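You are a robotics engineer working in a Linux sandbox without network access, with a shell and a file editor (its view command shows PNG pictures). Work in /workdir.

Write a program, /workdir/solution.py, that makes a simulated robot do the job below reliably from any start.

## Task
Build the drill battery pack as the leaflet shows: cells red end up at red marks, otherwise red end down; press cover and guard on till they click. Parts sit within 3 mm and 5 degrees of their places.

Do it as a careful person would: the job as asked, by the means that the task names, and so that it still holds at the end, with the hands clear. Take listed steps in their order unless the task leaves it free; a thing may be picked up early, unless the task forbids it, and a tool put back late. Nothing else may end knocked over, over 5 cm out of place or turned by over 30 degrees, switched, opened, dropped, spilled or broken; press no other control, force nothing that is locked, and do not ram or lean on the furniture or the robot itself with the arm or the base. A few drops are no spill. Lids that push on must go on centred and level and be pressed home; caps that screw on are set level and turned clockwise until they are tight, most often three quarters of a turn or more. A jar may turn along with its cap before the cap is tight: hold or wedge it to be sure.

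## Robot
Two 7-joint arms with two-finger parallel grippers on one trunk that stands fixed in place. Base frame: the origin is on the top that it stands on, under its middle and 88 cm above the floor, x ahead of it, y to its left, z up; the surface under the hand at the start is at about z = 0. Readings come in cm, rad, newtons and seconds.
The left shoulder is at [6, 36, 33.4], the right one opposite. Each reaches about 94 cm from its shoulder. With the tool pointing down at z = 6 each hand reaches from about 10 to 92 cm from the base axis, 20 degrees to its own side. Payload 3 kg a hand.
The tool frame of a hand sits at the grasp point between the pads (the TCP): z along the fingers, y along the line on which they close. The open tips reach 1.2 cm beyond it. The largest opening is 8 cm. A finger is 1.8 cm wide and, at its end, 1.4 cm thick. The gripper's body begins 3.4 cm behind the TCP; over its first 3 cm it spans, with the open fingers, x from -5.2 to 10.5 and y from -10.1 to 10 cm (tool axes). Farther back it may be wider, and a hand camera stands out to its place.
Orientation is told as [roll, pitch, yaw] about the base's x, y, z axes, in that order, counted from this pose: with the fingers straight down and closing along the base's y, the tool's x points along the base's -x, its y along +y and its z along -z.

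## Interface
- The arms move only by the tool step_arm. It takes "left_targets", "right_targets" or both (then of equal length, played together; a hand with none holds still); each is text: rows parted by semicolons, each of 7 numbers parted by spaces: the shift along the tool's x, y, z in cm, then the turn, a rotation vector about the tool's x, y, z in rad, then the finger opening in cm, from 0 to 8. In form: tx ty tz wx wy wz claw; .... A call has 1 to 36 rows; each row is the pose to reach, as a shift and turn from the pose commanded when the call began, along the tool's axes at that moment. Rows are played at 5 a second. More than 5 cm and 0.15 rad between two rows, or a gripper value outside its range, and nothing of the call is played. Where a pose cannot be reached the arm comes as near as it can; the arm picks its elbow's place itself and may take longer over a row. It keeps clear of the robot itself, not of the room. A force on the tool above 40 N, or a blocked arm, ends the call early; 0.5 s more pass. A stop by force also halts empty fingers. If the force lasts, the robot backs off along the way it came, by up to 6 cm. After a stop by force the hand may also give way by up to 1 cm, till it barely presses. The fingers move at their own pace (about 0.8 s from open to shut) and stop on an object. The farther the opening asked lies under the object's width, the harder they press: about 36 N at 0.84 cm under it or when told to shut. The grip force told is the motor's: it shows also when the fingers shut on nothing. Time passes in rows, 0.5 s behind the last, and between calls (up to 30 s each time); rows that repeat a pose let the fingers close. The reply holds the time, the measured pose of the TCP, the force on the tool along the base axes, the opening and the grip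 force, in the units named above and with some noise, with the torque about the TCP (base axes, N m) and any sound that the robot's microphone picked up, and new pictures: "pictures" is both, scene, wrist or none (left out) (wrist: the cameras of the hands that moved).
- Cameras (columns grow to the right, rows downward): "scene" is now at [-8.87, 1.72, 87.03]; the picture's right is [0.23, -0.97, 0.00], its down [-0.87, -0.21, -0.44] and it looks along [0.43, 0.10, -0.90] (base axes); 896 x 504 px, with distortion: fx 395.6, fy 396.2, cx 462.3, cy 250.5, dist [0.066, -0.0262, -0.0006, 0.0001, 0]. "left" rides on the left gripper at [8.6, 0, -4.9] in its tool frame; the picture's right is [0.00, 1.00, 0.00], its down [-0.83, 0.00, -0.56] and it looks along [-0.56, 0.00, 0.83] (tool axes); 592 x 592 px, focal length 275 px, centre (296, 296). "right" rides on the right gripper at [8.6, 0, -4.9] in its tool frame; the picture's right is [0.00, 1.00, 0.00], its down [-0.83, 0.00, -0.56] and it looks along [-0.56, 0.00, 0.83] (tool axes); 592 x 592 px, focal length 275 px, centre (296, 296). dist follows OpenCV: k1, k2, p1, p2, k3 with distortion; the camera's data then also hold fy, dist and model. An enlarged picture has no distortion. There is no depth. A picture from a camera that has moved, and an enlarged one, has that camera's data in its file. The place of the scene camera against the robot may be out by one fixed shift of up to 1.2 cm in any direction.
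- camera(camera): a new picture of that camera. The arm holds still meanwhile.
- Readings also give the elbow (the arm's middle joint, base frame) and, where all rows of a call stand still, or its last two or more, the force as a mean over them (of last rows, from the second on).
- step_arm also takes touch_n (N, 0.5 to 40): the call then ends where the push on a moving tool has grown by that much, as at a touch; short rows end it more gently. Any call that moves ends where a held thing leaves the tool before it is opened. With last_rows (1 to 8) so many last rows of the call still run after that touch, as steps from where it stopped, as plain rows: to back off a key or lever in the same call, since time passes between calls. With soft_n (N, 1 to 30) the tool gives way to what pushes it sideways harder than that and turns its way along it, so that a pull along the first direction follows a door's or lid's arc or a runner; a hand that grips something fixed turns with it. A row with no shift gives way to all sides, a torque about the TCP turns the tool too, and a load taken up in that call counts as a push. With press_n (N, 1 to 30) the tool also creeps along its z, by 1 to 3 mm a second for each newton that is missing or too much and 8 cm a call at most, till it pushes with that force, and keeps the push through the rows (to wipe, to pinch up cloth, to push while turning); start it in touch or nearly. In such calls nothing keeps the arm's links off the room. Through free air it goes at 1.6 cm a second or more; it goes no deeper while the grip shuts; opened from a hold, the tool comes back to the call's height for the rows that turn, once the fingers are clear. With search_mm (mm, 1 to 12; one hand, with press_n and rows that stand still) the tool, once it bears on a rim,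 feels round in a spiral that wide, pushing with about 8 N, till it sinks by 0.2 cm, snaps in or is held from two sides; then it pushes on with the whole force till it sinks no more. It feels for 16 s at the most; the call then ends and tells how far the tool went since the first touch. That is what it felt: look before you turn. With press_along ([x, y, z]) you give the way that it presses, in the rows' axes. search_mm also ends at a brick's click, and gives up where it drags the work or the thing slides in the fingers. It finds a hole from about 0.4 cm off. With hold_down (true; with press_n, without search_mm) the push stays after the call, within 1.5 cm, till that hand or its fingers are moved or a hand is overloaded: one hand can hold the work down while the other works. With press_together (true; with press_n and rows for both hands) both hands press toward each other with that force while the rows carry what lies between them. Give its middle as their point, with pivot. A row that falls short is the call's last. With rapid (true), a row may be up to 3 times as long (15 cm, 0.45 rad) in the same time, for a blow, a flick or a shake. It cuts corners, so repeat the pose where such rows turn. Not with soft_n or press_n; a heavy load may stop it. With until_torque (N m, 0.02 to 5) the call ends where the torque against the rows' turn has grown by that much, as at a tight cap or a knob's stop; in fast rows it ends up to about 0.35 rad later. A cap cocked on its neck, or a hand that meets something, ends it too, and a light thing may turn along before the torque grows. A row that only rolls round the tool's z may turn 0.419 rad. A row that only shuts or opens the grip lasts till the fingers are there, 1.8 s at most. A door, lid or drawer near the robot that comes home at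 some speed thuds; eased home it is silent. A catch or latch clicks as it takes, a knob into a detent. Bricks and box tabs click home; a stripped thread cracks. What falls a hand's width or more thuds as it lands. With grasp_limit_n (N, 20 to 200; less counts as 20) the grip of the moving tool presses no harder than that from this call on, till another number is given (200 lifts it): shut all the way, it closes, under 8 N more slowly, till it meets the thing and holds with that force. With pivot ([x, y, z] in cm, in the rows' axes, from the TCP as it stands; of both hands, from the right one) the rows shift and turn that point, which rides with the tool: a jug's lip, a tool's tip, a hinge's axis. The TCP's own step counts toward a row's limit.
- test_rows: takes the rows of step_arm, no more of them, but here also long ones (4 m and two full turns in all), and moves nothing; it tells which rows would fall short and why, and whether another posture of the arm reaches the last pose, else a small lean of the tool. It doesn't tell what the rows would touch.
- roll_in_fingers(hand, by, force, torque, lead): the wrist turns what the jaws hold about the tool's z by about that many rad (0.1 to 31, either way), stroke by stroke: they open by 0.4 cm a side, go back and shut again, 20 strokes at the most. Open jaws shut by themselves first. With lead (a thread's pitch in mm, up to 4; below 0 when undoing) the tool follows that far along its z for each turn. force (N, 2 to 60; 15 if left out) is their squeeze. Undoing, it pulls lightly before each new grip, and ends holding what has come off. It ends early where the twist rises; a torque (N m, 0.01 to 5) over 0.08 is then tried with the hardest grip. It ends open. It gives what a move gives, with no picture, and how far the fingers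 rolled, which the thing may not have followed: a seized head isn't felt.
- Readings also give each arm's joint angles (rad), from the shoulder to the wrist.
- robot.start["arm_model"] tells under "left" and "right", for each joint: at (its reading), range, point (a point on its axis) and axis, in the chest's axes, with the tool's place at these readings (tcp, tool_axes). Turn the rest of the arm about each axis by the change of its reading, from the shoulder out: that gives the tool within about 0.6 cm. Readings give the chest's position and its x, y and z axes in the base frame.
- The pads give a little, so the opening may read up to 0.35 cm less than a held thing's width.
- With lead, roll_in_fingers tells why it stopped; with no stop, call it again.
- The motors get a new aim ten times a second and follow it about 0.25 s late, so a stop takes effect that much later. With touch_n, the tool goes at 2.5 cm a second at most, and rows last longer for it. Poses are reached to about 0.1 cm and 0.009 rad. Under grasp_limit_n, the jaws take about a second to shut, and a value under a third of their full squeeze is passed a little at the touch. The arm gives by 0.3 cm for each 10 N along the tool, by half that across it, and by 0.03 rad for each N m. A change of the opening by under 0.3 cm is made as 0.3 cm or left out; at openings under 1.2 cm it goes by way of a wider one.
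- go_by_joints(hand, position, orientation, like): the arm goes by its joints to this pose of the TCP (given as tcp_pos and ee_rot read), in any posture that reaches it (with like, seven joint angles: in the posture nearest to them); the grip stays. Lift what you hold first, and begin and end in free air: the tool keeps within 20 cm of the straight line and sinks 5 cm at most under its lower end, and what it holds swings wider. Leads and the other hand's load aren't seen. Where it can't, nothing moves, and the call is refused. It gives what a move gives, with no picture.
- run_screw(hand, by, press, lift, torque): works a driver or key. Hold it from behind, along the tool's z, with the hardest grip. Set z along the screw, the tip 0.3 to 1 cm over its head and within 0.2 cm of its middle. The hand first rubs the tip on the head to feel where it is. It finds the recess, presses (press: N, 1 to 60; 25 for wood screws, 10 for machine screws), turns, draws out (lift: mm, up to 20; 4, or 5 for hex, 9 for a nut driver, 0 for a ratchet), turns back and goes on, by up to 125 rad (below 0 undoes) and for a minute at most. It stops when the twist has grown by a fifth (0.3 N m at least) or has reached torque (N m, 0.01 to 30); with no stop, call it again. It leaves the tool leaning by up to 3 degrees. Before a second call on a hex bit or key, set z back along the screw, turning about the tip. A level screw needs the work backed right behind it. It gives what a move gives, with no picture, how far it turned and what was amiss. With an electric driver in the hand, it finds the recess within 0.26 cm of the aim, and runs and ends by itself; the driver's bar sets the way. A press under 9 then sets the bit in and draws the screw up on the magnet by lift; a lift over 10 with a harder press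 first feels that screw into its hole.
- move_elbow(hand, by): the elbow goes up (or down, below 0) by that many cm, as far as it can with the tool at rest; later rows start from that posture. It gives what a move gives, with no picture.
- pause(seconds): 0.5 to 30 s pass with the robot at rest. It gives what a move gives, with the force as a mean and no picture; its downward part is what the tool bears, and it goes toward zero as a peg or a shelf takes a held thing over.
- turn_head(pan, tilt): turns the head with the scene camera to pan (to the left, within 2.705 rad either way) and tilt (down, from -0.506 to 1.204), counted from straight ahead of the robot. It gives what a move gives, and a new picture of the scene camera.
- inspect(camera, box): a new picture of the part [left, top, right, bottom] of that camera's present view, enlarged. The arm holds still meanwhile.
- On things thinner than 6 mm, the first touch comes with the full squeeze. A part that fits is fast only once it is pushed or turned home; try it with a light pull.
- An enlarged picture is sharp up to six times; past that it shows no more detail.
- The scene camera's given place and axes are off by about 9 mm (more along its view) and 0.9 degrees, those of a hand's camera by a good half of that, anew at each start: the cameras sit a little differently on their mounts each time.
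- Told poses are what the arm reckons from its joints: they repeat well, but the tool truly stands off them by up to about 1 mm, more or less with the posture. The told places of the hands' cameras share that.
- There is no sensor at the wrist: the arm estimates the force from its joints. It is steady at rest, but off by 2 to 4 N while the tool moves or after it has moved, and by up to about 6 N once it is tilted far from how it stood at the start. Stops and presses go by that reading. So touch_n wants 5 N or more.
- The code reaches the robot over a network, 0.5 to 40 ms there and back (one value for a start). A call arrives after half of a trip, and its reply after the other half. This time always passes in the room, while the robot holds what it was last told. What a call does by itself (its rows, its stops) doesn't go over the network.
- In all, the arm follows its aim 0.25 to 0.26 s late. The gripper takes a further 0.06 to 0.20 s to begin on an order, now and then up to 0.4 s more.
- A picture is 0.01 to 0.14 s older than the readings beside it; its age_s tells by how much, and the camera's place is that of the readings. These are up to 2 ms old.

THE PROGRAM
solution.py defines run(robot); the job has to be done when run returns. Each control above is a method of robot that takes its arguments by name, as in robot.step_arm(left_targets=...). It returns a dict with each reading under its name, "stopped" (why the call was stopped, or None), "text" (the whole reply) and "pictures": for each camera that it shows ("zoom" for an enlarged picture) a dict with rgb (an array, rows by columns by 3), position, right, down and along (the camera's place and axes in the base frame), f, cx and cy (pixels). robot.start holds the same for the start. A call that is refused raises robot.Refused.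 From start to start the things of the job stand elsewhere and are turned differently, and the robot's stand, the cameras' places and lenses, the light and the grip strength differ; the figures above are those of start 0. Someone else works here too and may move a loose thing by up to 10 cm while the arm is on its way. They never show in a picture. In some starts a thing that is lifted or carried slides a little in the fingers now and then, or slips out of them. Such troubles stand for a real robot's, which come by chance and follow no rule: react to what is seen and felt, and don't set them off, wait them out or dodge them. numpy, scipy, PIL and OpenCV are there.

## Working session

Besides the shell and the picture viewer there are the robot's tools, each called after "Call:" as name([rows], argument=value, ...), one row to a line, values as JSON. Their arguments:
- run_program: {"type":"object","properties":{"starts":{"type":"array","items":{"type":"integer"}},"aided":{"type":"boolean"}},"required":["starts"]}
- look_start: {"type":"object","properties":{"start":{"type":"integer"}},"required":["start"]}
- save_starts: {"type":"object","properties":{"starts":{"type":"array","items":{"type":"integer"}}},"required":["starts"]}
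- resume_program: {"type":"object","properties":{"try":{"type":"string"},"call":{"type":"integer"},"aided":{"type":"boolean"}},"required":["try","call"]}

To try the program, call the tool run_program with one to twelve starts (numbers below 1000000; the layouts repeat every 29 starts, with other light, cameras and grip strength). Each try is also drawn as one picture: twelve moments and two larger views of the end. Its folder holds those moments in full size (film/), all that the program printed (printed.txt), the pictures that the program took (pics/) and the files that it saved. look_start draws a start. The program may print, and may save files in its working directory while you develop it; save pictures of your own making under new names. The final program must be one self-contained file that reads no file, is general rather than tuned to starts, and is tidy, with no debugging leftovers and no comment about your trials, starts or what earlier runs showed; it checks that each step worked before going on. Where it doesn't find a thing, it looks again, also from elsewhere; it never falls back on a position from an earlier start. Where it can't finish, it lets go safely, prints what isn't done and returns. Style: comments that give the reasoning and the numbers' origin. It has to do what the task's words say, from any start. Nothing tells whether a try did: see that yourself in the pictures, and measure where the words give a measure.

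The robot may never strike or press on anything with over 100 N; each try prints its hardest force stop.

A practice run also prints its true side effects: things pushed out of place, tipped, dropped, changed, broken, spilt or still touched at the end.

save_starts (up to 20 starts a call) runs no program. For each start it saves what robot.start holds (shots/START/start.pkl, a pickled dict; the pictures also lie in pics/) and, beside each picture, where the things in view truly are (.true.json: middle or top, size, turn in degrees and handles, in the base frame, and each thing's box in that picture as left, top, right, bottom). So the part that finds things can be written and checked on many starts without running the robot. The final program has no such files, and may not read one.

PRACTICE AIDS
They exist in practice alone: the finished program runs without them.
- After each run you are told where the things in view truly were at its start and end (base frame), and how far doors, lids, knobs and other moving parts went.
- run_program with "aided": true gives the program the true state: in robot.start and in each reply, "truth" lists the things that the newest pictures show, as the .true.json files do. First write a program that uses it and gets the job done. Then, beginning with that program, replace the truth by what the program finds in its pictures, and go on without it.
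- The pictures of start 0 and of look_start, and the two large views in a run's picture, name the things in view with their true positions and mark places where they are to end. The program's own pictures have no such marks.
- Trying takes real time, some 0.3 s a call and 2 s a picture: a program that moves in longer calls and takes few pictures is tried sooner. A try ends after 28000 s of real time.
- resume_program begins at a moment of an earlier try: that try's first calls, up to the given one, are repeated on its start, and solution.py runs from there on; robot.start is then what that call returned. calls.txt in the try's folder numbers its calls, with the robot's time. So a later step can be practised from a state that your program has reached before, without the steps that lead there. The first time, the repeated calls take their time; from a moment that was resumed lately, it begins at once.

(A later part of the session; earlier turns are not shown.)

```bash
cd /workdir && sed -n 290,560p src/f_job.py; cat src/dev_hooks.py
```

```text
                self.travel(taker, take.tool @ shift(z=-7), take.joints)
                break
            except Lost:
                raise
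            except Trouble:
                continue
        else:
            raise Trouble('the hands cannot meet')
        taker.grip = take.hold.opening
        if not (self.glide(giver, give.tool) and taker.glide(take.tool @ shift(z=-5), hold=1)):
            raise Trouble('the hands did not meet')
        planned = give.tool @ giver.hold.frame
        if not self.find_held(taker, giver):
            taker.glide(take.tool @ shift(z=-7))
            raise Trouble(f'the cell cannot be made out in the {giver.side} hand')
        tool = giver.tool @ giver.hold.frame @ inverse(planned) @ take.tool
        try:
            if not taker.glide(tool @ shift(z=-3), tool, pace=0.6, hold=1, touch_n=TOUCH):
                raise Trouble('the taking hand touched something')
            self.grasp(taker, part, take.hold)
        except Trouble:
            taker.glide(tool @ shift(z=-7))
            raise
        self.let_go(giver, giver.aim @ shift(z=-7), WIDE)
        self.park(giver)

    def bring_above(self, arm, goals, hover, exact=True):
        """Carries the load over the best of the goals and returns the tool's pose for setting it there."""
        kind, chart = arm.load.kind, Chart(self.scene, [arm.load])
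        trim = arm.case @ inverse(self.scene.case)      # each arm has its own small errors of place

        def plan(frames):
            # The last 0.3 cm are left to touch, so fingertips that come a little low are no obstacle.
            stand = best_stand(arm, arm.hold, shift(z=0.3) @ frames, arm.hold.width + NARROW / 2, chart)
            if not stand.arm:
                raise Trouble(f'the {arm.side} hand has no room to set the {kind} down')
            return stand._replace(tool=shift(z=-0.3) @ stand.tool)

        self.park(self.other(arm))
        stand = plan(np.array(goals))
        self.travel(arm, shift(z=hover) @ stand.tool, stand.joints)
        for _ in range(3):                              # a part that hangs loosely tips again when it is righted
            above = shift(z=hover) @ trim @ stand.tool
            if not self.glide(arm, at_height(above, max(arm.aim[2, 3], above[2, 3])), above):
                raise Trouble(f'the {arm.side} hand did not get the {kind} above its place')
            if not self.find_held(arm, arm) and exact:
                raise Trouble(f'the {kind} cannot be made out in the {arm.side} hand')
            last, stand = stand, plan((stand.tool @ stand.hold.frame)[None])
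            if length(between(last.tool, stand.tool) * (1, 1, 1, 8, 8, 8)) < 0.6:
                return trim @ stand.tool
        raise Trouble(f'the {kind} does not stay put in the {arm.side} hand')

    def lower(self, arm, tool):
        """Lowers the load to a pose of the tool, or until it touches; returns how far above it stopped."""
        self.glide(arm, at_height(tool, arm.aim[2, 3] - 0.5), shift(z=-0.15) @ tool, pace=0.45, touch_n=TOUCH)
        return arm.tool[2, 3] - tool[2, 3]

    def set_aside(self, arm, goals):
        """Stands the load on bare wood."""
        if self.lower(arm, self.bring_above(arm, goals, 5, exact=False)) > 0.9:
            raise Trouble(f'the {arm.load.kind} met something before it stood')
        self.let_go(arm, shift(z=5) @ arm.aim, WIDE)

    def seats(self, step):
        """The poses of a part that finish a step."""
        case = self.scene.case
        if step in self.red_up:
            column, row = step
            return spun(case @ shift(column * PITCH, row * ROW, SEATS['cell']) @ turn(x=0 if self.red_up[step] else PI), 4)
        if step == 'guard':
            return spun(case @ shift(TOWER_X, 0, SEATS[step]), 2)
        return [case @ shift(z=SEATS[step])]

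    def fit_in(self, arm, step):
        """Lowers the load into its seat by touch, feeling for the way in where it catches."""
        part, clicks = arm.load, arm.clicks
        for _ in range(3):
            tool = self.bring_above(arm, self.seats(step), HOVERS[part.kind])
            if self.lower(arm, tool) > CAUGHT[part.kind]:
                arm.push(10, 3, search_mm=3)
                self.check_load(arm)
            if arm.tool[2, 3] - tool[2, 3] < CAUGHT[part.kind]:
                break
        else:
            raise Trouble(f'the {part.kind} does not go in')
        fast = step in ('cover', 'guard') and self.press_home(arm, clicks)
        self.let_go(arm, at_height(arm.aim, max(16, arm.aim[2, 3] + 6)), NARROW)
        if part.kind != 'cell' and not fast:            # the cells are looked at together
            self.confirm(arm, part)
        self.scene.parts.remove(part)
        self.scene.packed[step] = Part(part.kind, self.seats(step)[0])
        if step in ('cover', 'guard') and not fast:
            self.unclicked.append(step)
            self.press_on_top(step)

    def press_home(self, arm, clicks):
        """Presses harder and harder until there is one more click than so many; returns whether there is."""
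        for force in (20, 30, 30):
            if arm.clicks == clicks:
                arm.push(force, 8)
        if arm.clicks == clicks:                        # 30 N is the most to be asked for; each further mm adds 3 N
            arm.glide(shift(z=-0.25) @ arm.aim, pace=0.05, hold=3)
        arm.push(3, 8)                                  # else the hand would spring down when it lets go
        return arm.clicks > clicks

    def press_on_top(self, kind):
        """Presses a part home with shut fingertips, which cannot slide along it as a grip can."""
        x, top = (-1, COVER_TOP) if kind == 'cover' else (0, GUARD_TOP)     # beside the cover's chimney
        spot = self.scene.packed[kind].frame @ tool_pose((x, 0, top + TIP + 3))
        chart = Chart(self.scene)
        stand = min((best_stand(arm, Hold(np.eye(4), 0, 0, 0), spun(spot, 4), 0, chart) for arm in self.arms),
                    key=lambda each: each.cost)
        if not stand.arm:
            raise Trouble(f'no hand can press on the {kind}')
        arm, clicks = stand.arm, stand.arm.clicks
        self.park(self.other(arm))
        self.travel(arm, stand.tool, stand.joints)
        arm.set_grip(0)
        fast = arm.glide(stand.tool) and self.lower(arm, shift(z=-3) @ stand.tool) < 1.5 and self.press_home(arm, clicks)
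        arm.glide(shift(z=3) @ stand.tool)
        if not fast:
            raise Trouble(f'the {kind} does not click')
        self.unclicked.remove(kind)

    def confirm(self, arm, part):
        """Looks whether a part that has been let go sits at its place, rather than on a pin or a rim."""
        seat, view = arm.case @ inverse(self.scene.case) @ self.seats(part.kind)[0], arm.look()
        frame, share = seat, 0.0
        for rise, lean in ((0, 0), (1, 0), (0.5, 0.07), (0.5, -0.07), (2, 0)):
            if share < 0.7:
                fit = fit_part([view], part.kind, seat @ shift(z=rise) @ turn(y=lean), [0.3, 0.3, 0.3, 0.05, 0.05, 0.05],
                               (0.6, 0.3, 0.15, 0.1))
                frame, share = max((frame, share), fit, key=lambda each: each[1])
        if share < 0.5 and shown([view], apply(seat, probes(part.kind, -0.3)), SHAPES[part.kind][0][5]) < 0.3:
            raise Lost(f'the {part.kind} is not on the pack')
        if share > 0.6 and length(between(seat, frame) * (1, 1, 1, 5, 5, 5)) > CAUGHT[part.kind] + 0.15:
            part.frame = frame
            raise Trouble(f'the {part.kind} sits askew')

    # -- the steps

    def fetch(self, route):
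        """Takes a route's part into the hand that is to set it down, and returns that arm."""
        _, part, pick, place = route
        self.avoid.append((pick.arm.side, pick.tool))
        self.reach(part, pick)
        self.grasp(pick.arm, part, pick.hold)
        if place.arm is not pick.arm:
            self.hand_over(pick.arm)
        self.avoid.pop()
        return place.arm

    def plan(self, parts, step, limit=WORST_COST):
        """The best route for a step, or None; and the free spots, if it first leads to one of those.

        Only the guard is easier to take for such a detour, as any grip will do for it then.
        """
        direct = best_route(self.arms, self.scene, parts, self.seats(step), self.avoid, limit)
        limit = (direct.cost if direct else limit) - DETOUR_COST
        if limit > 0 and (step == 'guard' or not direct):
            spots = free_spots(self.scene, parts[0])
            aside = best_route(self.arms, self.scene, parts, spots, self.avoid, limit, exact=False)
            if aside:
                return aside._replace(cost=aside.cost + DETOUR_COST), spots
        return direct, None

    def plan_shove(self, parts, step, limit):
        """The best shove after which a step costs less than the limit, the shove included, or None."""
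        best = None
        for part in parts:
            frame = part.frame
            for stand, move in shoves(self.arms, self.scene, part, self.avoid):
                part.frame = shift(*move) @ frame
                route, _ = self.plan([part], step, limit - stand.cost)
                part.frame = frame
                if route:
                    best, limit = (part, stand, move), stand.cost + route.cost
        return best

    def do(self, step):
        """Puts one part into the pack. One that lies awkwardly is first shoved aside or set down better."""
        kind = 'cell' if step in self.red_up else step
        for _ in range(5):
            parts = [part for part in self.scene.parts if part.kind == kind]
            if not parts:
                raise Lost(f'there is no {kind} to be seen')
            parts = [part for part in parts if self.scene.inside(JIG, part.frame[:3, 3], -1)] or parts  # those are in the way
            route, spots = self.plan(parts, step)
            cost = route.cost if route else WORST_COST
            shove = self.plan_shove(parts, step, cost) if cost > SHOVE_COST else None
            if shove:
                self.shove(*shove)
            elif not route:
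                raise Lost(f'no hand can take the {kind}')
            elif spots:
                self.set_aside(self.fetch(route), spots)
            else:
                return self.fit_in(self.fetch(route), step)
        raise Trouble(f'the {kind} cannot be brought to the pack')

    def steps_left(self):
        """The leaflet's steps that are not done: back row, front row, plate, cover, guard."""
        back = int(np.sign(self.scene.case[0, 1]))      # the row that is farther from the robot
        steps = [(column, row) for row in (back, -back) for column in range(-2, 3)] + ['plate', 'cover', 'guard']
        return [step for step in steps if step not in self.scene.packed]

    def build(self):
        """Works through the steps. After a trouble, what is held is put down and what is lost is looked for."""
        failures, lost = 0, False
        for _ in range(60):                             # the 13 steps, with plenty of repeats
            try:
                if not self.scene:
                    self.survey(2 * failures)
                for arm in self.arms:
                    if arm.load:
                        self.set_aside(arm, free_spots(self.scene, arm.load))
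                if lost:
                    self.look_again(failures)
                    lost = False
                if self.steps_left()[0] == 'plate' and (self.check_cells() or self.steps_left()[0] != 'plate'):
                    raise Lost('a cell is not in its pocket as marked')
                self.do(self.steps_left()[0])
                failures = 0
            except (Trouble, self.robot.Refused) as trouble:
                failures, lost = failures + 1, bool(self.scene) and (lost or isinstance(trouble, Lost))
                print(f'Trouble: {trouble}.')
            if failures == 6 or self.scene and not self.steps_left():
                break

    def withdraw(self, arm):
        """Leaves the hand empty and clear. A part that is still held goes down on whatever is under it."""
        try:
            if arm.load:
                start = arm.aim
                self.lower(arm, at_height(start, TIP))
                self.let_go(arm, start, WIDE)
            self.park(arm)
        except (Trouble, self.robot.Refused) as trouble:
            print(f'Trouble: {trouble}.')

    def report(self):
        if not self.scene:
            return 'Not done: the whole pack.'
        left = self.steps_left()
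        cells = sum(step in self.red_up for step in left)
        missing = ([f'{cells} of the cells'] * (cells > 0) + [f'the {step}' for step in left[cells:]]
                   + [f"the {kind}'s click" for kind in self.unclicked])
        return f"Not done: {', '.join(missing)}." if missing else 'The pack is built.'


def run(robot):
    job = Job(robot)
    job.build()
    for arm in job.arms:
        job.withdraw(arm)
    print(job.report())


# ======== dev hooks
import pickle, time, traceback
np.set_printoptions(precision=3, suppress=True, linewidth=200)
LOG = open('log.txt', 'w')
def log(*a): print(*a, file=LOG, flush=True)
def pk(v): return (dict(rgb=v.raw, f=v.focal, cx=v.centre[0]+.5, cy=v.centre[1]+.5), v.tool, v.opening, v.camera.mount, v.camera.balance)
class Spy:
    def __init__(s, r): s.r, s.n, s.t, s.pics = r, 0, 0, 0
    def __getattr__(s, name):
        a = getattr(s.r, name)
        if name in ('start', 'Refused'): return a
        def f(**k):
            s.n += 1
            try: r = a(**k)
            except s.r.Refused as e:
                s.n -= 1; log('  %s REFUSED %s' % (name, str(e)[:100]), k.get('hand'), np.round(k.get('position', 0), 1), np.round(k.get('orientation', 0), 2), np.round(k.get('like', 0), 1)); raise
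            s.t = r.get('time', s.t)
            odd = [l for l in r['text'].split('\n') if not l.startswith(('left_', 'right_', 'time', 'chest', 'head', 'truth', 'left joints allow', 'right joints allow', 'hardest', 'stops so far', 'every row'))]
            if name in ('step_arm', 'go_by_joints'):
                h = k.get('hand') or ('left' if 'left_targets' in k else 'right')
                log('  #%d %.1f %s %s' % (s.n, s.t, name[:4], h[0]), np.round(r[h+'_tcp_pos'], 2), 'o%.2f' % r[h+'_opening'], 'F', r[h+'_contact_force'], 'q', np.round(r[h+'_joint angles'], 1), {x: y for x, y in k.items() if x.endswith(('_n', '_mm'))} or '', ' | '.join(odd)[:700 if 'press_n' in k else 200])
            elif name == 'test_rows' and odd: log('  #%d' % s.n, name, ' | '.join(odd)[:200])
            elif name != 'test_rows': log('  #%d %s' % (s.n, name))
            return r
        return f
def wrap(cls, name, before=None, after=None):
    old = getattr(cls, name)
    def f(s, *a, **k):
        if before: before(s, *a)
        r = old(s, *a, **k)
        if after: after(s, r, *a)
        return r
    setattr(cls, name, f)
def d_stand(s): return '%s c%.1f tilt%.2f yaw%.0f' % (s.arm.side[0], s.cost, np.arccos(np.clip(-s.tool[2, 2], -1, 1)), np.degrees(np.arctan2(-s.tool[1, 0], -s.tool[0, 0])))
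def dump(job):
    st = dict(arms=[dict(mount=a.camera.mount, balance=a.camera.balance, case=a.case, parked=a.parked) for a in job.arms], red_up=job.red_up, hues=job.scene.hues, others=job.scene.others,
              parts=[(p.kind, p.frame) for p in job.scene.parts], done={k: (p.kind, p.frame) for k, p in job.scene.packed.items()}, free=np.packbits(job.scene.free))
    pickle.dump(st, open('state%03d.pkl' % job.robot.n, 'wb'))
wrap(Job, 'do', lambda s, step: (log('STEP', step, 'after call', s.robot.n, 'cpu %.0f' % time.process_time()), dump(s) if step in ((-2, 1), 'plate', 'cover', 'guard') else 0))
wrap(Job, 'fetch', lambda s, r: log(' route %.1f' % r.cost, r.part.kind, r.part.frame[:3, 3].round(1), r.part.frame[:3, 2].round(2), d_stand(r.pick), 'gap', r.pick.hold.gap, '->', d_stand(r.place)))
wrap(Job, 'shove', lambda s, part, stand, move: log(' SHOVE', part.kind, part.frame[:3, 3], d_stand(stand), stand.tool[:3, 3], stand.tool[:3, 1], move))
wrap(Job, 'set_aside', lambda s, *a: log(' ASIDE'))
wrap(Job, 'confirm', lambda s, *a: LAST.update(share=0, n=0), lambda s, r, arm, part: log('  confirm %.2f (%d)' % (LAST['share'], LAST['n']), LAST['frame'][:3, 3]-s.seats(part.kind)[0][:3, 3]))
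wrap(Job, 'press_home', None, lambda s, r, *a: log('  press_home', r))
wrap(Job, 'find_parts', lambda s, views, known: pickle.dump([pk(v) for v in views], open('views%03d.pkl' % s.robot.n, 'wb')), lambda s, r, views, known: log(' found', r, [(p.kind[:2], *p.frame[:2, 3].round(1).tolist(), round(float(p.frame[2, 2]), 2)) for p in s.scene.parts]))
wrap(Job, 'calibrate', None, lambda s, r, arm, lift: log(' cal', arm.side, arm.case[:3, 3], heading(arm.case), between(pose(CAMERA_PLACE, CAMERA_AXES), arm.camera.mount)))
wrap(Scene, 'refit', None, lambda s, r, view, part: log('  refit %.2f' % r[1], r[0][:3, 3]-part.frame[:3, 3], between(part.frame, r[0])[3:]))
_fit = fit_part
LAST = {}
def fit_part(views, kind, *a, **k):
    r = _fit(views, kind, *a, **k); LAST['share'] = max(LAST.get('share', 0), r[1]); LAST['n'] = LAST.get('n', 0)+1; LAST['view'] = views[-1] if views else None; LAST['frame'] = r[0]; return r
def _held_before(s, viewer, holder): LAST.update(hold=holder.hold.frame, share=0, n=0)
def _held(s, r, viewer, holder):
    log('  held %.2f (%d)' % (LAST['share'], LAST['n']), holder.hold.frame[:3, 3]-LAST['hold'][:3, 3], Rotation.from_matrix(holder.hold.frame[:3, :3]@LAST['hold'][:3, :3].T).as_rotvec())
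    if holder.load.kind != 'cell' or LAST['share'] < .75: pickle.dump((pk(LAST['view']), holder.load.kind, holder.tool@holder.hold.frame), open('held%03d.pkl' % s.robot.n, 'wb'))
wrap(Job, 'find_held', _held_before, _held)
wrap(Job, 'lower', None, lambda s, r, arm, tool: log('  lowered %.2f' % r, between(tool, arm.tool)))
wrap(Arm, 'push', None, lambda s, r, *a: log('  pushed', r, 'part z %.2f' % ((s.tool@s.hold.frame)[2, 3]-s.case[2, 3]), s.reply[s.side+'_torque']))
_shown = shown
def _cc(s):
    def shown2(*a):
        r = _shown(*a); LAST['cc'].append(round(float(r), 2)); return r
    LAST['cc'] = []; globals()['shown'] = shown2
def _cc2(s, r): globals()['shown'] = _shown; log('  cells', LAST['cc'], len(r))
wrap(Job, 'check_cells', _cc, _cc2)
_init = Trouble.__init__
def _tr(s, *a): log(' TROUBLE', *a); Exception.__init__(s, *a)
Trouble.__init__ = _tr
STATE = None
def restore(job, st):
    for a, e in zip(job.arms, st['arms']): a.camera.mount, a.camera.balance, a.case, a.parked = e['mount'], e['balance'], e['case'], e['parked']
    sc = job.scene = Scene(job.right.case); job.red_up = st['red_up']; sc.hues, sc.others = st['hues'], st['others']
    sc.free = np.unpackbits(st['free'])[:sc.free.size].reshape(sc.free.shape).astype(bool)
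    sc.parts = [Part(*p) for p in st['parts']]; sc.packed = {k: Part(*p) for k, p in st['done'].items()}
_run = run
def run(robot):
    try: _run(Spy(robot))
    except Exception: log(traceback.format_exc()); raise
    log('END cpu %.0f' % time.process_time())

def resumed(robot, start, state):
    full = pickle.load(open('/workdir/shots/%d/start.pkl' % (start % 29), 'rb'))
    log('start keys', [k for k in full if k not in robot.start], list(robot.start['pictures']))
    for k in full: robot.start.setdefault(k, full[k])
    robot.start['pictures'] = full['pictures']
    job = Job(Spy(robot)); restore(job, pickle.load(open('/workdir/runs/' + state, 'rb')))
    return job
```

```bash
cd /workdir; grep -v '^  #' runs/026_start118/log.txt | cut -c1-330
```

```text
 cal left [27.802 13.022  3.237] -1.5696360210332438 [ 0.088  0.126 -0.899  0.006 -0.006  0.003]
 cal right [27.787 12.992  3.255] -1.5704328514176207 [ 0.252  0.042 -0.83   0.002 -0.005  0.002]
 found True [('co', 37.4, -9.2, 1.0), ('pl', 22.2, -9.1, 1.0), ('gu', 23.9, 41.4, 1.0), ('ce', 28.9, 45.4, 1.0), ('ce', 47.0, 46.0, 0.0), ('ce', 42.6, 37.9, 1.0), ('ce', 32.3, 29.2, 1.0), ('ce', 32.3, 34.4, 1.0), ('ce', 32.3, 24.0, -1.0), ('ce', 38.5, 29.2, -1.0), ('ce', 38.5, 34.4, -1.0), ('ce', 32.3, 39.6, -1.0), ('ce', 46.0, 
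STEP (-2, 1) after call 40 cpu 15
 route 0.5 cell [32.3 24.   3.1] [ 0. -0. -1.] r c0.1 tilt0.00 yaw30 gap 1.4 -> r c0.4 tilt0.00 yaw0
  refit 0.74 [-0.147 -0.021  0.007] [ 0.002 -0.001  0.002]
  held 0.96 (2) [ 0.107 -0.008  0.011] [-0.003 -0.007  0.   ]
  lowered 1.95 [ 0.056  0.051 -1.945  0.002 -0.002 -0.004]
  pushed None part z 0.24 [0.17, 0.09, 0.1]
STEP (-1, 1) after call 54 cpu 16
 route 0.4 cell [32.3 29.2  3. ] [0. 0. 1.] r c0.1 tilt0.00 yaw31 gap 1.4 -> r c0.3 tilt0.00 yaw-90
  refit 0.94 [-0.142 -0.096  0.008] [0.002 0.    0.   ]
  held 0.94 (2) [ 0.079  0.001 -0.057] [-0.002 -0.006  0.   ]
  lowered 1.86 [ 0.041  0.009 -1.863  0.003 -0.001 -0.003]
  pushed None part z 0.24 [0.05, 0.03, 0.23]
STEP (0, 1) after call 68 cpu 16
 route 0.2 cell [38.5 29.2  3.1] [ 0. -0. -1.] r c0.1 tilt0.00 yaw90 gap 1.4 -> r c0.1 tilt0.00 yaw90
  refit 0.89 [-0.04  -0.159  0.001] [ 0.001 -0.     0.019]
  held 0.94 (2) [ 0.054 -0.006 -0.007] [ 0.003 -0.011  0.   ]
  lowered 2.06 [ 0.063 -0.019 -2.063 -0.001  0.001  0.   ]
  pushed None part z 0.26 [0.07, 0.07, 0.16]
STEP (1, 1) after call 82 cpu 17
 route 0.2 cell [32.3 34.4  3. ] [ 0. -0.  1.] r c0.1 tilt0.00 yaw89 gap 1.4 -> r c0.1 tilt0.00 yaw90
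  go_by_joints REFUSED it found no way there; nothing moved right [32.3 34.4 16. ] [ 0.   -0.    1.56] [ 1.2  0.8  0.   1.3 -0.   1.1 -0.3]
  refit 0.90 [-0.058 -0.122  0.004] [ 0.001  0.001 -0.005]
 TROUBLE the cell slipped out of the right hand
  cells [0.0, 0.04, 0.76, 0.0, 0.0, 0.01, 0.0, 0.94, 0.0, 0.03, 0.95, 0.0, 0.0, 0.01, 0.01, 0.04, 0.0, 0.0, 0.0, 0.04] 0
 found True [('co', 37.4, -9.2, 1.0), ('pl', 22.2, -9.1, 1.0), ('gu', 23.9, 41.4, 1.0), ('ce', 42.6, 37.9, 1.0), ('ce', 28.9, 45.4, 1.0), ('ce', 38.5, 34.5, -1.0), ('ce', 47.0, 45.9, 0.0), ('ce', 32.3, 39.6, -1.0), ('ce', 46.0, 14.9, 0.0), ('ce', 30.7, 32.9, 0.01)]
STEP (1, 1) after call 104 cpu 20
 route 1.0 cell [42.6 37.9  3. ] [ 0. -0.  1.] l c0.3 tilt0.00 yaw-0 gap 1.4 -> l c0.7 tilt0.00 yaw-90
  refit 0.91 [-0.054  0.059  0.009] [ 0.001 -0.    -0.008]
  held 1.00 (2) [ 0.144  0.038 -0.067] [ 0.01  -0.008  0.   ]
  lowered 1.92 [ 0.036  0.035 -1.921  0.003  0.001 -0.   ]
  pushed None part z 0.30 [-0.15, 0.34, -0.01]
STEP (2, 1) after call 120 cpu 21
 route 1.4 cell [38.5 34.5  3.1] [ 0. -0. -1.] r c0.3 tilt0.00 yaw-29 gap 1.4 -> r c1.2 tilt0.00 yaw-90
  refit 0.85 [-0.145 -0.094  0.002] [-0.     0.001 -0.002]
  held 1.00 (2) [ 0.093 -0.012 -0.05 ] [-0.002 -0.011 -0.   ]
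  lowered 1.91 [ 0.027 -0.086 -1.906 -0.002  0.003  0.001]
  pushed None part z 0.29 [0.02, 0.34, 0.15]
STEP (-2, -1) after call 136 cpu 22
 route 2.3 cell [28.9 45.4  3. ] [0. 0. 1.] r c0.6 tilt0.45 yaw-105 gap 1.4 -> r c0.8 tilt0.45 yaw-180
  go_by_joints REFUSED it found no way there; nothing moved right [28.9 45.4 22. ] [-0.    0.45 -1.84] [ 1.2  0.9  0.2  1.2 -0.2  0.7 -3. ]
  go_by_joints REFUSED it found no way there; nothing moved right [28.9 45.4 30. ] [-0.    0.45 -1.84] [ 1.2  0.8  0.2  1.1 -0.1  0.8 -3.1]
  go_by_joints REFUSED it found no way there; nothing moved right [28.9 45.4 16. ] [-0.    0.45 -1.84] [ 1.2  1.   0.2  1.2 -0.2  0.6 -3. ]
  go_by_joints REFUSED it found no way there; nothing moved right [28.9 45.4 22. ] [-0.    0.45 -1.84] [ 1.2  0.9  0.2  1.2 -0.2  0.7 -3. ]
  go_by_joints REFUSED it found no way there; nothing moved right [28.9 45.4 30. ] [-0.    0.45 -1.84] [ 1.2  0.8  0.2  1.1 -0.1  0.8 -3.1]
  go_by_joints REFUSED it found no way there; nothing moved right [28.9 45.4 16. ] [-0.    0.45 -1.84] [ 1.2  1.   0.2  1.2 -0.2  0.6 -3. ]
 TROUBLE the right hand has no clear way
STEP (-2, -1) after call 139 cpu 23
 route 3.4 cell [28.9 45.4  3. ] [0. 0. 1.] r c0.7 tilt0.65 yaw-135 gap 1.4 -> r c1.0 tilt0.65 yaw-180
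  go_by_joints REFUSED it found no way there; nothing moved right [28.9 45.4 30. ] [ 0.    0.65 -2.36] [ 1.3  0.8  0.   1.2 -0.5  0.7 -2.2]
  go_by_joints REFUSED it found no way there; nothing moved right [28.9 45.4 22. ] [ 0.    0.65 -2.36] [ 1.3  0.9 -0.   1.2 -0.6  0.5 -2.2]
  go_by_joints REFUSED it found no way there; nothing moved right [28.9 45.4 30. ] [ 0.    0.65 -2.36] [ 1.3  0.8  0.   1.2 -0.5  0.7 -2.2]
  go_by_joints REFUSED it found no way there; nothing moved right [28.9 45.4 22. ] [ 0.    0.65 -2.36] [ 1.3  0.9 -0.   1.2 -0.6  0.5 -2.2]
 TROUBLE the right hand has no clear way
STEP (-2, -1) after call 140 cpu 25
 route 4.4 cell [28.9 45.4  3. ] [0. 0. 1.] l c1.1 tilt0.65 yaw-15 gap 1.4 -> l c1.7 tilt0.65 yaw0
  refit 0.84 [-0.013  0.041  0.003] [ 0.001 -0.     0.006]
  held 0.98 (2) [ 0.203  0.041 -0.14 ] [ 0.01  -0.001  0.007]
  lowered 2.02 [ 1.273 -0.027 -1.567 -0.005  0.     0.003]
  pushed None part z 0.45 [0.06, -0.1, 0.03]
STEP (-1, -1) after call 155 cpu 28
 route 1.3 cell [32.3 39.6  3.1] [-0. -0. -1.] r c0.2 tilt0.25 yaw-120 gap 1.4 -> r c0.8 tilt0.25 yaw-90
  go_by_joints REFUSED it found no way there; nothing moved right [32.3 39.6 16. ] [-0.    0.25 -2.09] [ 1.2  0.9  0.   1.3 -0.1  0.8 -2.9]
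  go_by_joints REFUSED it found no way there; nothing moved right [32.3 39.6 22. ] [-0.    0.25 -2.09] [ 1.3  0.8 -0.   1.2 -0.   0.9 -2.9]
  refit 0.94 [-0.059 -0.033  0.006] [ 0.    -0.001 -0.003]
  go_by_joints REFUSED it found no way there; nothing moved right [25.7 15.6 16. ] [-0.    0.25 -1.57] [ 0.5  0.3  0.7  2.4 -0.2  0.3 -3.4]
  go_by_joints REFUSED it found no way there; nothing moved right [25.7 15.6 22. ] [-0.    0.25 -1.57] [ 0.2  0.2  1.   2.4 -0.1  0.5 -3.5]
  held 1.00 (2) [ 0.093 -0.019 -0.098] [ 0.005 -0.01   0.001]
  lowered 1.96 [ 0.522 -0.038 -1.888  0.001  0.002  0.003]
  pushed None part z 0.37 [-0.01, 0.26, -0.03]
STEP (0, -1) after call 173 cpu 30
 route 4.8 cell [47.  45.9  1.1] [1.   0.01 0.  ] l c1.6 tilt0.15 yaw1 gap 1.4 -> r c0.7 tilt0.00 yaw-90
  refit 0.67 [-0.055  0.006  0.003] [ 0.002 -0.    -0.   ]
  held 0.96 (2) [-0.262 -0.116 -0.029] [ 0.002 -0.013  0.007]
  held 0.95 (2) [-0.181 -0.007  0.129] [-0.005 -0.083 -0.001]
  held 0.97 (2) [-0.001 -0.001 -0.002] [ 0.001 -0.002 -0.   ]
  lowered 0.14 [ 0.021 -0.05  -0.137  0.     0.003  0.   ]
STEP (1, -1) after call 202 cpu 32
 route 5.2 cell [30.7 32.9  2.4] [-0.96 -0.27  0.01] r c0.7 tilt0.16 yaw16 gap 1.4 -> l c1.9 tilt0.00 yaw-90
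  go_by_joints REFUSED it found no way there; nothing moved right [29.4 32.6 16. ] [-0.08 -0.14  0.28] [ 1.3  0.7  0.   1.4 -0.2  1.   1.1]
  go_by_joints REFUSED it found no way there; nothing moved right [29.4 32.6 22. ] [-0.08 -0.14  0.28] [ 1.3  0.7 -0.   1.4 -0.2  1.1  1.1]
 TROUBLE the right hand did not get above the cell
STEP (1, -1) after call 206 cpu 32
 route 8.1 cell [30.7 32.9  2.4] [-0.96 -0.27  0.01] r c0.6 tilt0.14 yaw-7 gap 2.6 -> l c1.9 tilt0.00 yaw-90
 TROUBLE the right hand was stopped on its way up
STEP (1, -1) after call 207 cpu 35
 route 8.9 cell [30.7 32.9  2.4] [-0.96 -0.27  0.01] r c1.7 tilt0.44 yaw13 gap 1.4 -> l c1.9 tilt0.00 yaw-90
 TROUBLE the right hand was stopped on its way up
STEP (1, -1) after call 208 cpu 40
 route 9.2 cell [30.7 32.9  2.4] [-0.96 -0.27  0.01] r c0.6 tilt0.01 yaw38 gap 2.6 -> l c1.9 tilt0.00 yaw-90
  refit 0.93 [-0.052 -0.089  0.018] [-0.008  0.001  0.   ]
  held 0.96 (2) [-0.408 -0.053 -0.261] [-0.001 -0.014 -0.005]
  held 0.97 (2) [0.061 0.061 0.125] [-0.004  0.002 -0.   ]
  lowered 0.18 [-0.012  0.019 -0.178 -0.002  0.004  0.   ]
STEP (2, -1) after call 231 cpu 48
 route 11.7 cell [46.  14.9  1.1] [ 1.   -0.03  0.  ] l c3.8 tilt0.36 yaw-2 gap 8 -> r c1.1 tilt0.00 yaw-90
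  refit 0.62 [-0.07   0.145  0.012] [-0.025 -0.001  0.   ]
  held 0.92 (2) [-0.307 -0.068  0.115] [-0.001 -0.009 -0.004]
  held 0.95 (2) [-0.048 -0.007  0.137] [-0.004 -0.004 -0.001]
  lowered 0.11 [ 0.027 -0.012 -0.108  0.001  0.003  0.003]
  cells [0.0, 0.94, 0.69, 0.0, 0.71, 0.0, 0.0, 0.94, 0.0, 0.94, 0.74, 0.0, 0.67, 0.0, 0.0, 0.94, 0.0, 0.94, 0.67, 0.0] 0
STEP plate after call 259 cpu 50
 route 2.2 plate [22.2 -9.1  0.8] [0. 0. 1.] r c2.2 tilt0.00 yaw-74 gap 1.4 -> r c0.0 tilt0.00 yaw0
  refit 0.88 [-0.137 -0.05   0.038] [0.003 0.004 0.002]
 TROUBLE there is no room to take the plate this way
  cells [0.0, 0.94, 0.53, 0.0, 0.6, 0.0, 0.0, 0.94, 0.0, 0.94, 0.69, 0.0, 0.65, 0.0, 0.08, 0.94, 0.0, 0.94, 0.63, 0.0] 0
 TROUBLE a cell is not in its pocket as marked
  cells [0.0, 0.94, 0.54, 0.0, 0.6, 0.0, 0.0, 0.94, 0.0, 0.94, 0.7, 0.0, 0.64, 0.0, 0.07, 0.94, 0.0, 0.94, 0.65, 0.0] 0
 found False [('co', 37.3, -9.3, 1.0), ('pl', 22.1, -9.2, 1.0), ('gu', 23.9, 41.3, 1.0)]
 found False [('co', 37.3, -9.3, 1.0), ('pl', 22.1, -9.2, 1.0), ('gu', 23.8, 41.3, 1.0)]
STEP (-2, 1) after call 289 cpu 60
 TROUBLE there is no cell to be seen
  cells [0.0, 0.94, 0.61, 0.0, 0.68, 0.0, 0.0, 0.94, 0.0, 0.94, 0.73, 0.0, 0.69, 0.0, 0.01, 0.94, 0.0, 0.94, 0.66, 0.0] 0
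 found True [('co', 37.3, -9.3, 1.0), ('pl', 22.1, -9.2, 1.0), ('gu', 23.8, 41.4, 1.0)]
 found True [('co', 37.3, -9.3, 1.0), ('pl', 22.1, -9.2, 1.0), ('gu', 23.8, 41.4, 1.0)]
  cells [0.0, 0.94, 0.65, 0.0, 0.7, 0.0, 0.0, 0.94, 0.0, 0.94, 0.77, 0.0, 0.71, 0.0, 0.0, 0.94, 0.0, 0.94, 0.67, 0.0] 0
STEP plate after call 318 cpu 68
 route 2.2 plate [22.1 -9.2  0.8] [0. 0. 1.] r c2.1 tilt0.00 yaw16 gap 1.4 -> r c0.1 tilt0.00 yaw90
  refit 0.93 [ 0.066 -0.027  0.023] [-0.     0.002  0.003]
 TROUBLE there is no room to take the plate this way
  cells [0.0, 0.94, 0.52, 0.0, 0.61, 0.0, 0.0, 0.94, 0.0, 0.94, 0.7, 0.0, 0.66, 0.0, 0.01, 0.94, 0.0, 0.94, 0.65, 0.0] 0
 TROUBLE a cell is not in its pocket as marked
  cells [0.0, 0.94, 0.48, 0.0, 0.53, 0.0, 0.0, 0.94, 0.0, 0.94, 0.64, 0.0, 0.57, 0.0, 0.12, 0.94, 0.0, 0.94, 0.63, 0.0] 0
 found False [('co', 37.3, -9.3, 1.0), ('pl', 22.1, -9.2, 1.0), ('gu', 23.9, 41.3, 1.0)]
 found False [('co', 37.3, -9.3, 1.0), ('pl', 22.1, -9.2, 1.0), ('gu', 23.9, 41.4, 1.0)]
STEP (-2, 1) after call 348 cpu 81
 TROUBLE there is no cell to be seen
END cpu 81
```

View /workdir/runs/026_start118/film.png

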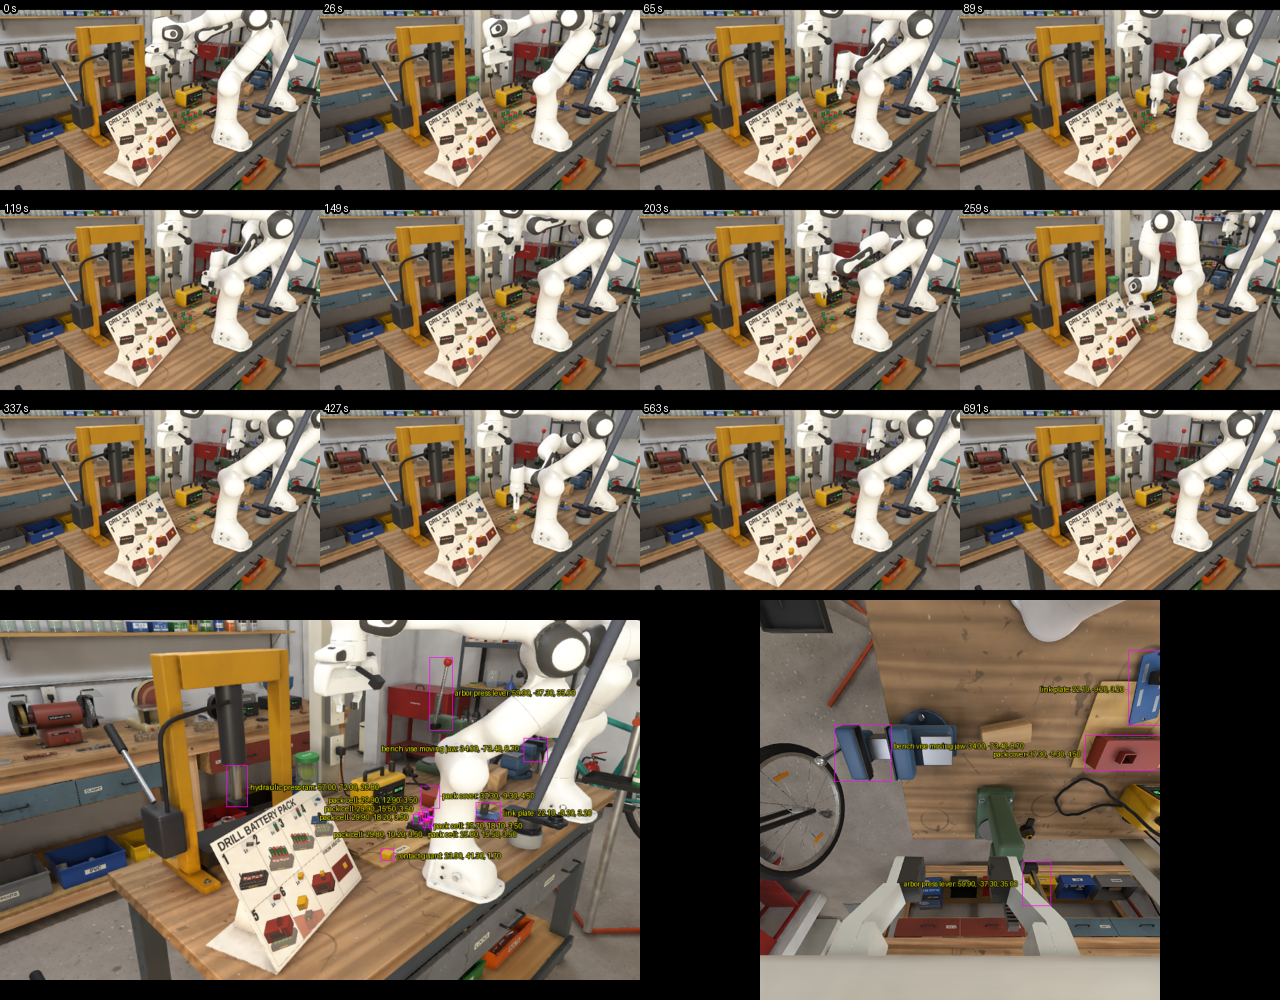

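```bash
cd /workdir && for s in 119; do echo == $s; grep -v '^  #' runs/026_start$s/log.txt | cut -c1-260; done
```

```text
== 119
 cal left [27.75  13.041  3.268] -1.5698432220946397 [-0.138  0.262  0.945 -0.005 -0.001 -0.002]
 cal right [27.748 13.051  3.289] -1.5709121739401606 [ 0.261 -0.188 -0.873  0.002  0.009  0.005]
 found True [('co', 37.9, -6.0, 1.0), ('pl', 22.7, -16.3, 1.0), ('gu', 44.3, 13.8, 0.96), ('ce', 32.2, 44.8, 1.0), ('ce', 36.3, 20.1, 1.0), ('ce', 38.4, 39.7, 1.0), ('ce', 38.4, 44.8, 1.0), ('ce', 32.2, 29.3, 1.0), ('ce', 32.2, 34.4, 1.0), ('ce', 32.2, 39.7, -
STEP (-2, 1) after call 40 cpu 15
 route 0.5 cell [32.2 24.   3.1] [-0. -0. -1.] r c0.1 tilt0.00 yaw44 gap 1.4 -> r c0.4 tilt0.00 yaw-0
  refit 0.63 [ 0.017 -0.02   0.001] [ 0.     0.    -0.004]
  held 0.95 (2) [ 0.078  0.005 -0.068] [-0.004 -0.012  0.   ]
  lowered 0.10 [ 0.014 -0.001 -0.099  0.001 -0.003 -0.004]
STEP (-1, 1) after call 53 cpu 16
 route 0.3 cell [36.3 20.1  3.1] [ 0. -0.  1.] r c0.1 tilt0.00 yaw14 gap 1.4 -> r c0.2 tilt0.00 yaw90
  refit 0.90 [-0.01  -0.053  0.003] [ 0.002 -0.    -0.003]
  held 1.00 (2) [ 0.03   0.009 -0.005] [-0.007 -0.005 -0.   ]
  lowered 1.91 [-0.023 -0.006 -1.906  0.004  0.    -0.003]
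  pushed None part z 0.22 [-0.13, -0.12, -0.3]
STEP (0, 1) after call 67 cpu 16
 route 0.2 cell [38.4 29.2  3.1] [-0. -0. -1.] r c0.1 tilt0.00 yaw105 gap 1.4 -> r c0.1 tilt0.00 yaw90
  refit 0.90 [0.034 0.016 0.002] [ 0.001 -0.     0.005]
  held 0.97 (2) [ 0.169  0.    -0.069] [ 0.    -0.008  0.   ]
  lowered 1.95 [ 0.087 -0.061 -1.951  0.     0.003  0.002]
  pushed None part z 0.20 [-0.11, -0.12, -0.11]
STEP (1, 1) after call 81 cpu 17
 route 0.2 cell [32.2 29.3  3.1] [ 0. -0.  1.] r c0.1 tilt0.00 yaw90 gap 1.4 -> r c0.1 tilt0.00 yaw90
  refit 0.83 [ 0.027 -0.035  0.004] [0.001 0.    0.002]
  held 0.95 (2) [ 0.099  0.003 -0.057] [-0.003 -0.007 -0.   ]
  lowered 1.93 [ 0.043 -0.059 -1.928 -0.003 -0.    -0.   ]
  pushed None part z 0.23 [0.23, -0.16, 0.01]
STEP (2, 1) after call 95 cpu 17
 route 1.2 cell [38.4 34.5  3.1] [-0. -0. -1.] r c0.3 tilt0.00 yaw104 gap 1.4 -> r c0.9 tilt0.00 yaw90
  refit 0.85 [0.052 0.034 0.001] [ 0.001 -0.    -0.008]
  held 0.97 (2) [ 0.163  0.009 -0.069] [-0.006 -0.012  0.   ]
  lowered 1.88 [ 0.031  0.008 -1.881 -0.001  0.002  0.004]
  pushed None part z 0.21 [-0.06, -0.04, -0.3]
STEP (-2, -1) after call 109 cpu 18
 route 0.6 cell [32.2 34.4  3.1] [0. 0. 1.] r c0.1 tilt0.00 yaw88 gap 1.4 -> r c0.5 tilt0.00 yaw180
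  go_by_joints REFUSED it found no way there; nothing moved right [32.2 34.5 16. ] [0.   0.   1.53] [ 1.2  0.8 -0.   1.3  0.   1.1 -0.3]
  refit 0.86 [ 0.025 -0.031  0.002] [0.001 0.    0.002]
  go_by_joints REFUSED it found no way there; nothing moved right [25.7 18.3 16. ] [-0. -0. -0.] [ 1.2  0.3  0.   2.1 -0.   0.7  1.2]
  held 0.95 (2) [ 0.115 -0.001 -0.061] [-0.    -0.008  0.   ]
  lowered 0.08 [ 0.045 -0.032 -0.083 -0.004 -0.005 -0.003]
STEP (-1, -1) after call 124 cpu 18
 route 1.5 cell [32.2 39.7  3.1] [-0. -0. -1.] r c0.5 tilt0.25 yaw-91 gap 1.4 -> r c0.8 tilt0.25 yaw-90
  go_by_joints REFUSED it found no way there; nothing moved right [32.2 39.7 16. ] [-0.    0.25 -1.59] [ 1.   0.9  0.3  1.2 -0.2  0.8 -3.4]
  refit 0.76 [ 0.062 -0.054  0.002] [-0.001  0.     0.016]
  held 0.94 (2) [ 0.18  -0.005 -0.07 ] [ 0.002 -0.005  0.   ]
  lowered 0.16 [ 0.082  0.03  -0.143 -0.001 -0.004  0.   ]
STEP (0, -1) after call 138 cpu 19
 route 1.7 cell [38.4 39.7  3.1] [ 0. -0.  1.] r c0.4 tilt0.25 yaw-120 gap 1.4 -> r c1.0 tilt0.25 yaw-90
  refit 0.80 [0.043 0.002 0.004] [-0.     0.    -0.003]
  held 0.88 (2) [ 0.131  0.004 -0.1  ] [-0.006 -0.007 -0.001]
  lowered 0.16 [ 0.05   0.016 -0.148 -0.003  0.003  0.001]
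STEP (1, -1) after call 151 cpu 20
 route 3.6 cell [38.4 44.8  3.1] [-0. -0.  1.] l c0.2 tilt0.25 yaw45 gap 1.4 -> r c0.7 tilt0.00 yaw-90
  refit 0.86 [ 0.033 -0.015  0.007] [-0.    -0.    -0.002]
  held 0.98 (2) [-0.311 -0.035  0.134] [ 0.005 -0.006  0.001]
  held 0.89 (2) [-0.066  0.006  0.13 ] [-0.003 -0.001  0.   ]
  lowered 0.07 [ 0.036  0.013 -0.07   0.001  0.003  0.004]
STEP (2, -1) after call 176 cpu 22
 route 3.6 cell [32.2 44.8  3.1] [ 0. -0.  1.] r c0.8 tilt0.45 yaw-120 gap 1.4 -> r c2.0 tilt0.45 yaw90
  go_by_joints REFUSED it found no way there; nothing moved right [32.2 44.8 16. ] [-0.    0.45 -2.09] [ 1.3  1.   0.   1.1 -0.2  0.6 -2.8]
  go_by_joints REFUSED it found no way there; nothing moved right [32.2 44.8 22. ] [-0.    0.45 -2.09] [ 1.3  0.9 -0.   1.1 -0.1  0.7 -2.8]
  go_by_joints REFUSED it found no way there; nothing moved right [32.2 44.8 30. ] [-0.    0.45 -2.09] [ 1.3  0.8  0.   1.  -0.1  0.8 -2.8]
  go_by_joints REFUSED it found no way there; nothing moved right [32.2 44.8 22. ] [-0.    0.45 -2.09] [ 1.3  0.9 -0.   1.1 -0.1  0.7 -2.8]
  go_by_joints REFUSED it found no way there; nothing moved right [32.2 44.8 30. ] [-0.    0.45 -2.09] [ 1.3  0.8  0.   1.  -0.1  0.8 -2.8]
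 TROUBLE the right hand has no clear way
STEP (2, -1) after call 179 cpu 23
 route 4.4 cell [32.2 44.8  3.1] [ 0. -0.  1.] r c1.7 tilt0.45 yaw-90 gap 1.4 -> r c1.9 tilt0.45 yaw90
  refit 0.78 [ 0.042 -0.004  0.003] [-0.    -0.     0.004]
  go_by_joints REFUSED it found no way there; nothing moved right [25.7  7.8 16. ] [-0.    0.45  1.57] [ 1.3  0.3 -0.1  2.1 -0.1  1.2 -0.3]
  go_by_joints REFUSED it found no way there; nothing moved right [25.7  7.8 22. ] [-0.    0.45  1.57] [ 1.2  0.2 -0.   2.1 -0.2  1.3 -0.3]
  go_by_joints REFUSED it found no way there; nothing moved right [25.7  7.8 30. ] [-0.    0.45  1.57] [ 1.5  0.1 -0.3  2.  -0.1  1.5 -0.3]
  held 0.98 (2) [ 0.076  0.002 -0.074] [-0.005 -0.003 -0.003]
  lowered 0.12 [ 0.127 -0.031 -0.07  -0.002 -0.001 -0.   ]
  cells [0.0, 0.94, 0.95, 0.0, 0.95, 0.0, 0.0, 0.94, 0.0, 0.94, 0.95, 0.0, 0.95, 0.0, 0.0, 0.94, 0.0, 0.94, 0.82, 0.0] 0
STEP plate after call 198 cpu 25
 route 2.7 plate [ 22.7 -16.3   0.9] [0. 0. 1.] l c0.6 tilt0.00 yaw178 gap 1.4 -> l c2.1 tilt0.00 yaw-0
  refit 0.78 [ 0.066 -0.005 -0.016] [-0.     0.001  0.004]
  held 0.84 (2) [ 0.025 -0.032  0.026] [-0.003  0.    -0.007]
  lowered -0.02 [-0.03  -0.03   0.02  -0.003  0.    -0.003]
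  confirm 0.87 (1) [ 0.101  0.052 -0.079]
STEP cover after call 215 cpu 27
 route 1.4 cover [37.9 -6.   0.9] [-0. -0.  1.] r c0.8 tilt0.00 yaw173 gap 1.4 -> r c0.6 tilt0.00 yaw-0
  refit 0.86 [-0.052 -0.019 -0.019] [ 0.001  0.001 -0.001]
  held 0.95 (2) [ 0.033  0.012 -0.012] [-0.005 -0.003 -0.001]
  lowered 0.01 [-0.054 -0.018 -0.011 -0.003  0.     0.001]
  pushed None part z -1.11 [-0.16, 0.14, 0.02]
  pushed None part z -1.21 [-0.17, 0.27, -0.01]
  pushed None part z -1.20 [-0.01, 0.09, -0.04]
  press_home True
STEP guard after call 233 cpu 28
 route 11.0 guard [44.3 13.8  0.6] [0.27 0.02 0.96] r c3.2 tilt0.35 yaw3 gap 8 -> r c0.3 tilt0.35 yaw-0
  refit 0.91 [-0.026 -0.007  0.017] [-0.011 -0.011 -0.017]
 TROUBLE the right hand touched something on its way to the guard
 found True [('gu', 44.3, 13.8, 0.97)]
STEP guard after call 249 cpu 34
 route 11.1 guard [44.3 13.8  0.6] [0.26 0.   0.97] l c3.2 tilt0.35 yaw2 gap 8 -> l c0.4 tilt0.35 yaw-0
  refit 0.88 [ 0.045 -0.005 -0.044] [-0.002 -0.     0.003]
 TROUBLE the left hand touched something on its way to the guard
 found True [('gu', 44.3, 13.8, 0.97)]
 found True [('gu', 44.3, 13.8, 0.96)]
STEP guard after call 279 cpu 45
 route 11.7 guard [44.3 13.8  0.6] [0.26 0.02 0.96] r c1.9 tilt0.45 yaw-20 gap 8 -> r c0.6 tilt0.45 yaw-0
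  refit 0.89 [-0.01   0.004  0.001] [-0.008 -0.008 -0.007]
 ASIDE
 TROUBLE the guard slipped out of the right hand
 found True [('gu', 63.2, 19.0, 0.87)]
 found False []
STEP guard after call 309 cpu 62
 TROUBLE there is no guard to be seen
 found False []
 found False []
STEP guard after call 331 cpu 82
 TROUBLE there is no guard to be seen
 found False []
 found False []
STEP guard after call 353 cpu 100
 TROUBLE there is no guard to be seen
END cpu 100
```

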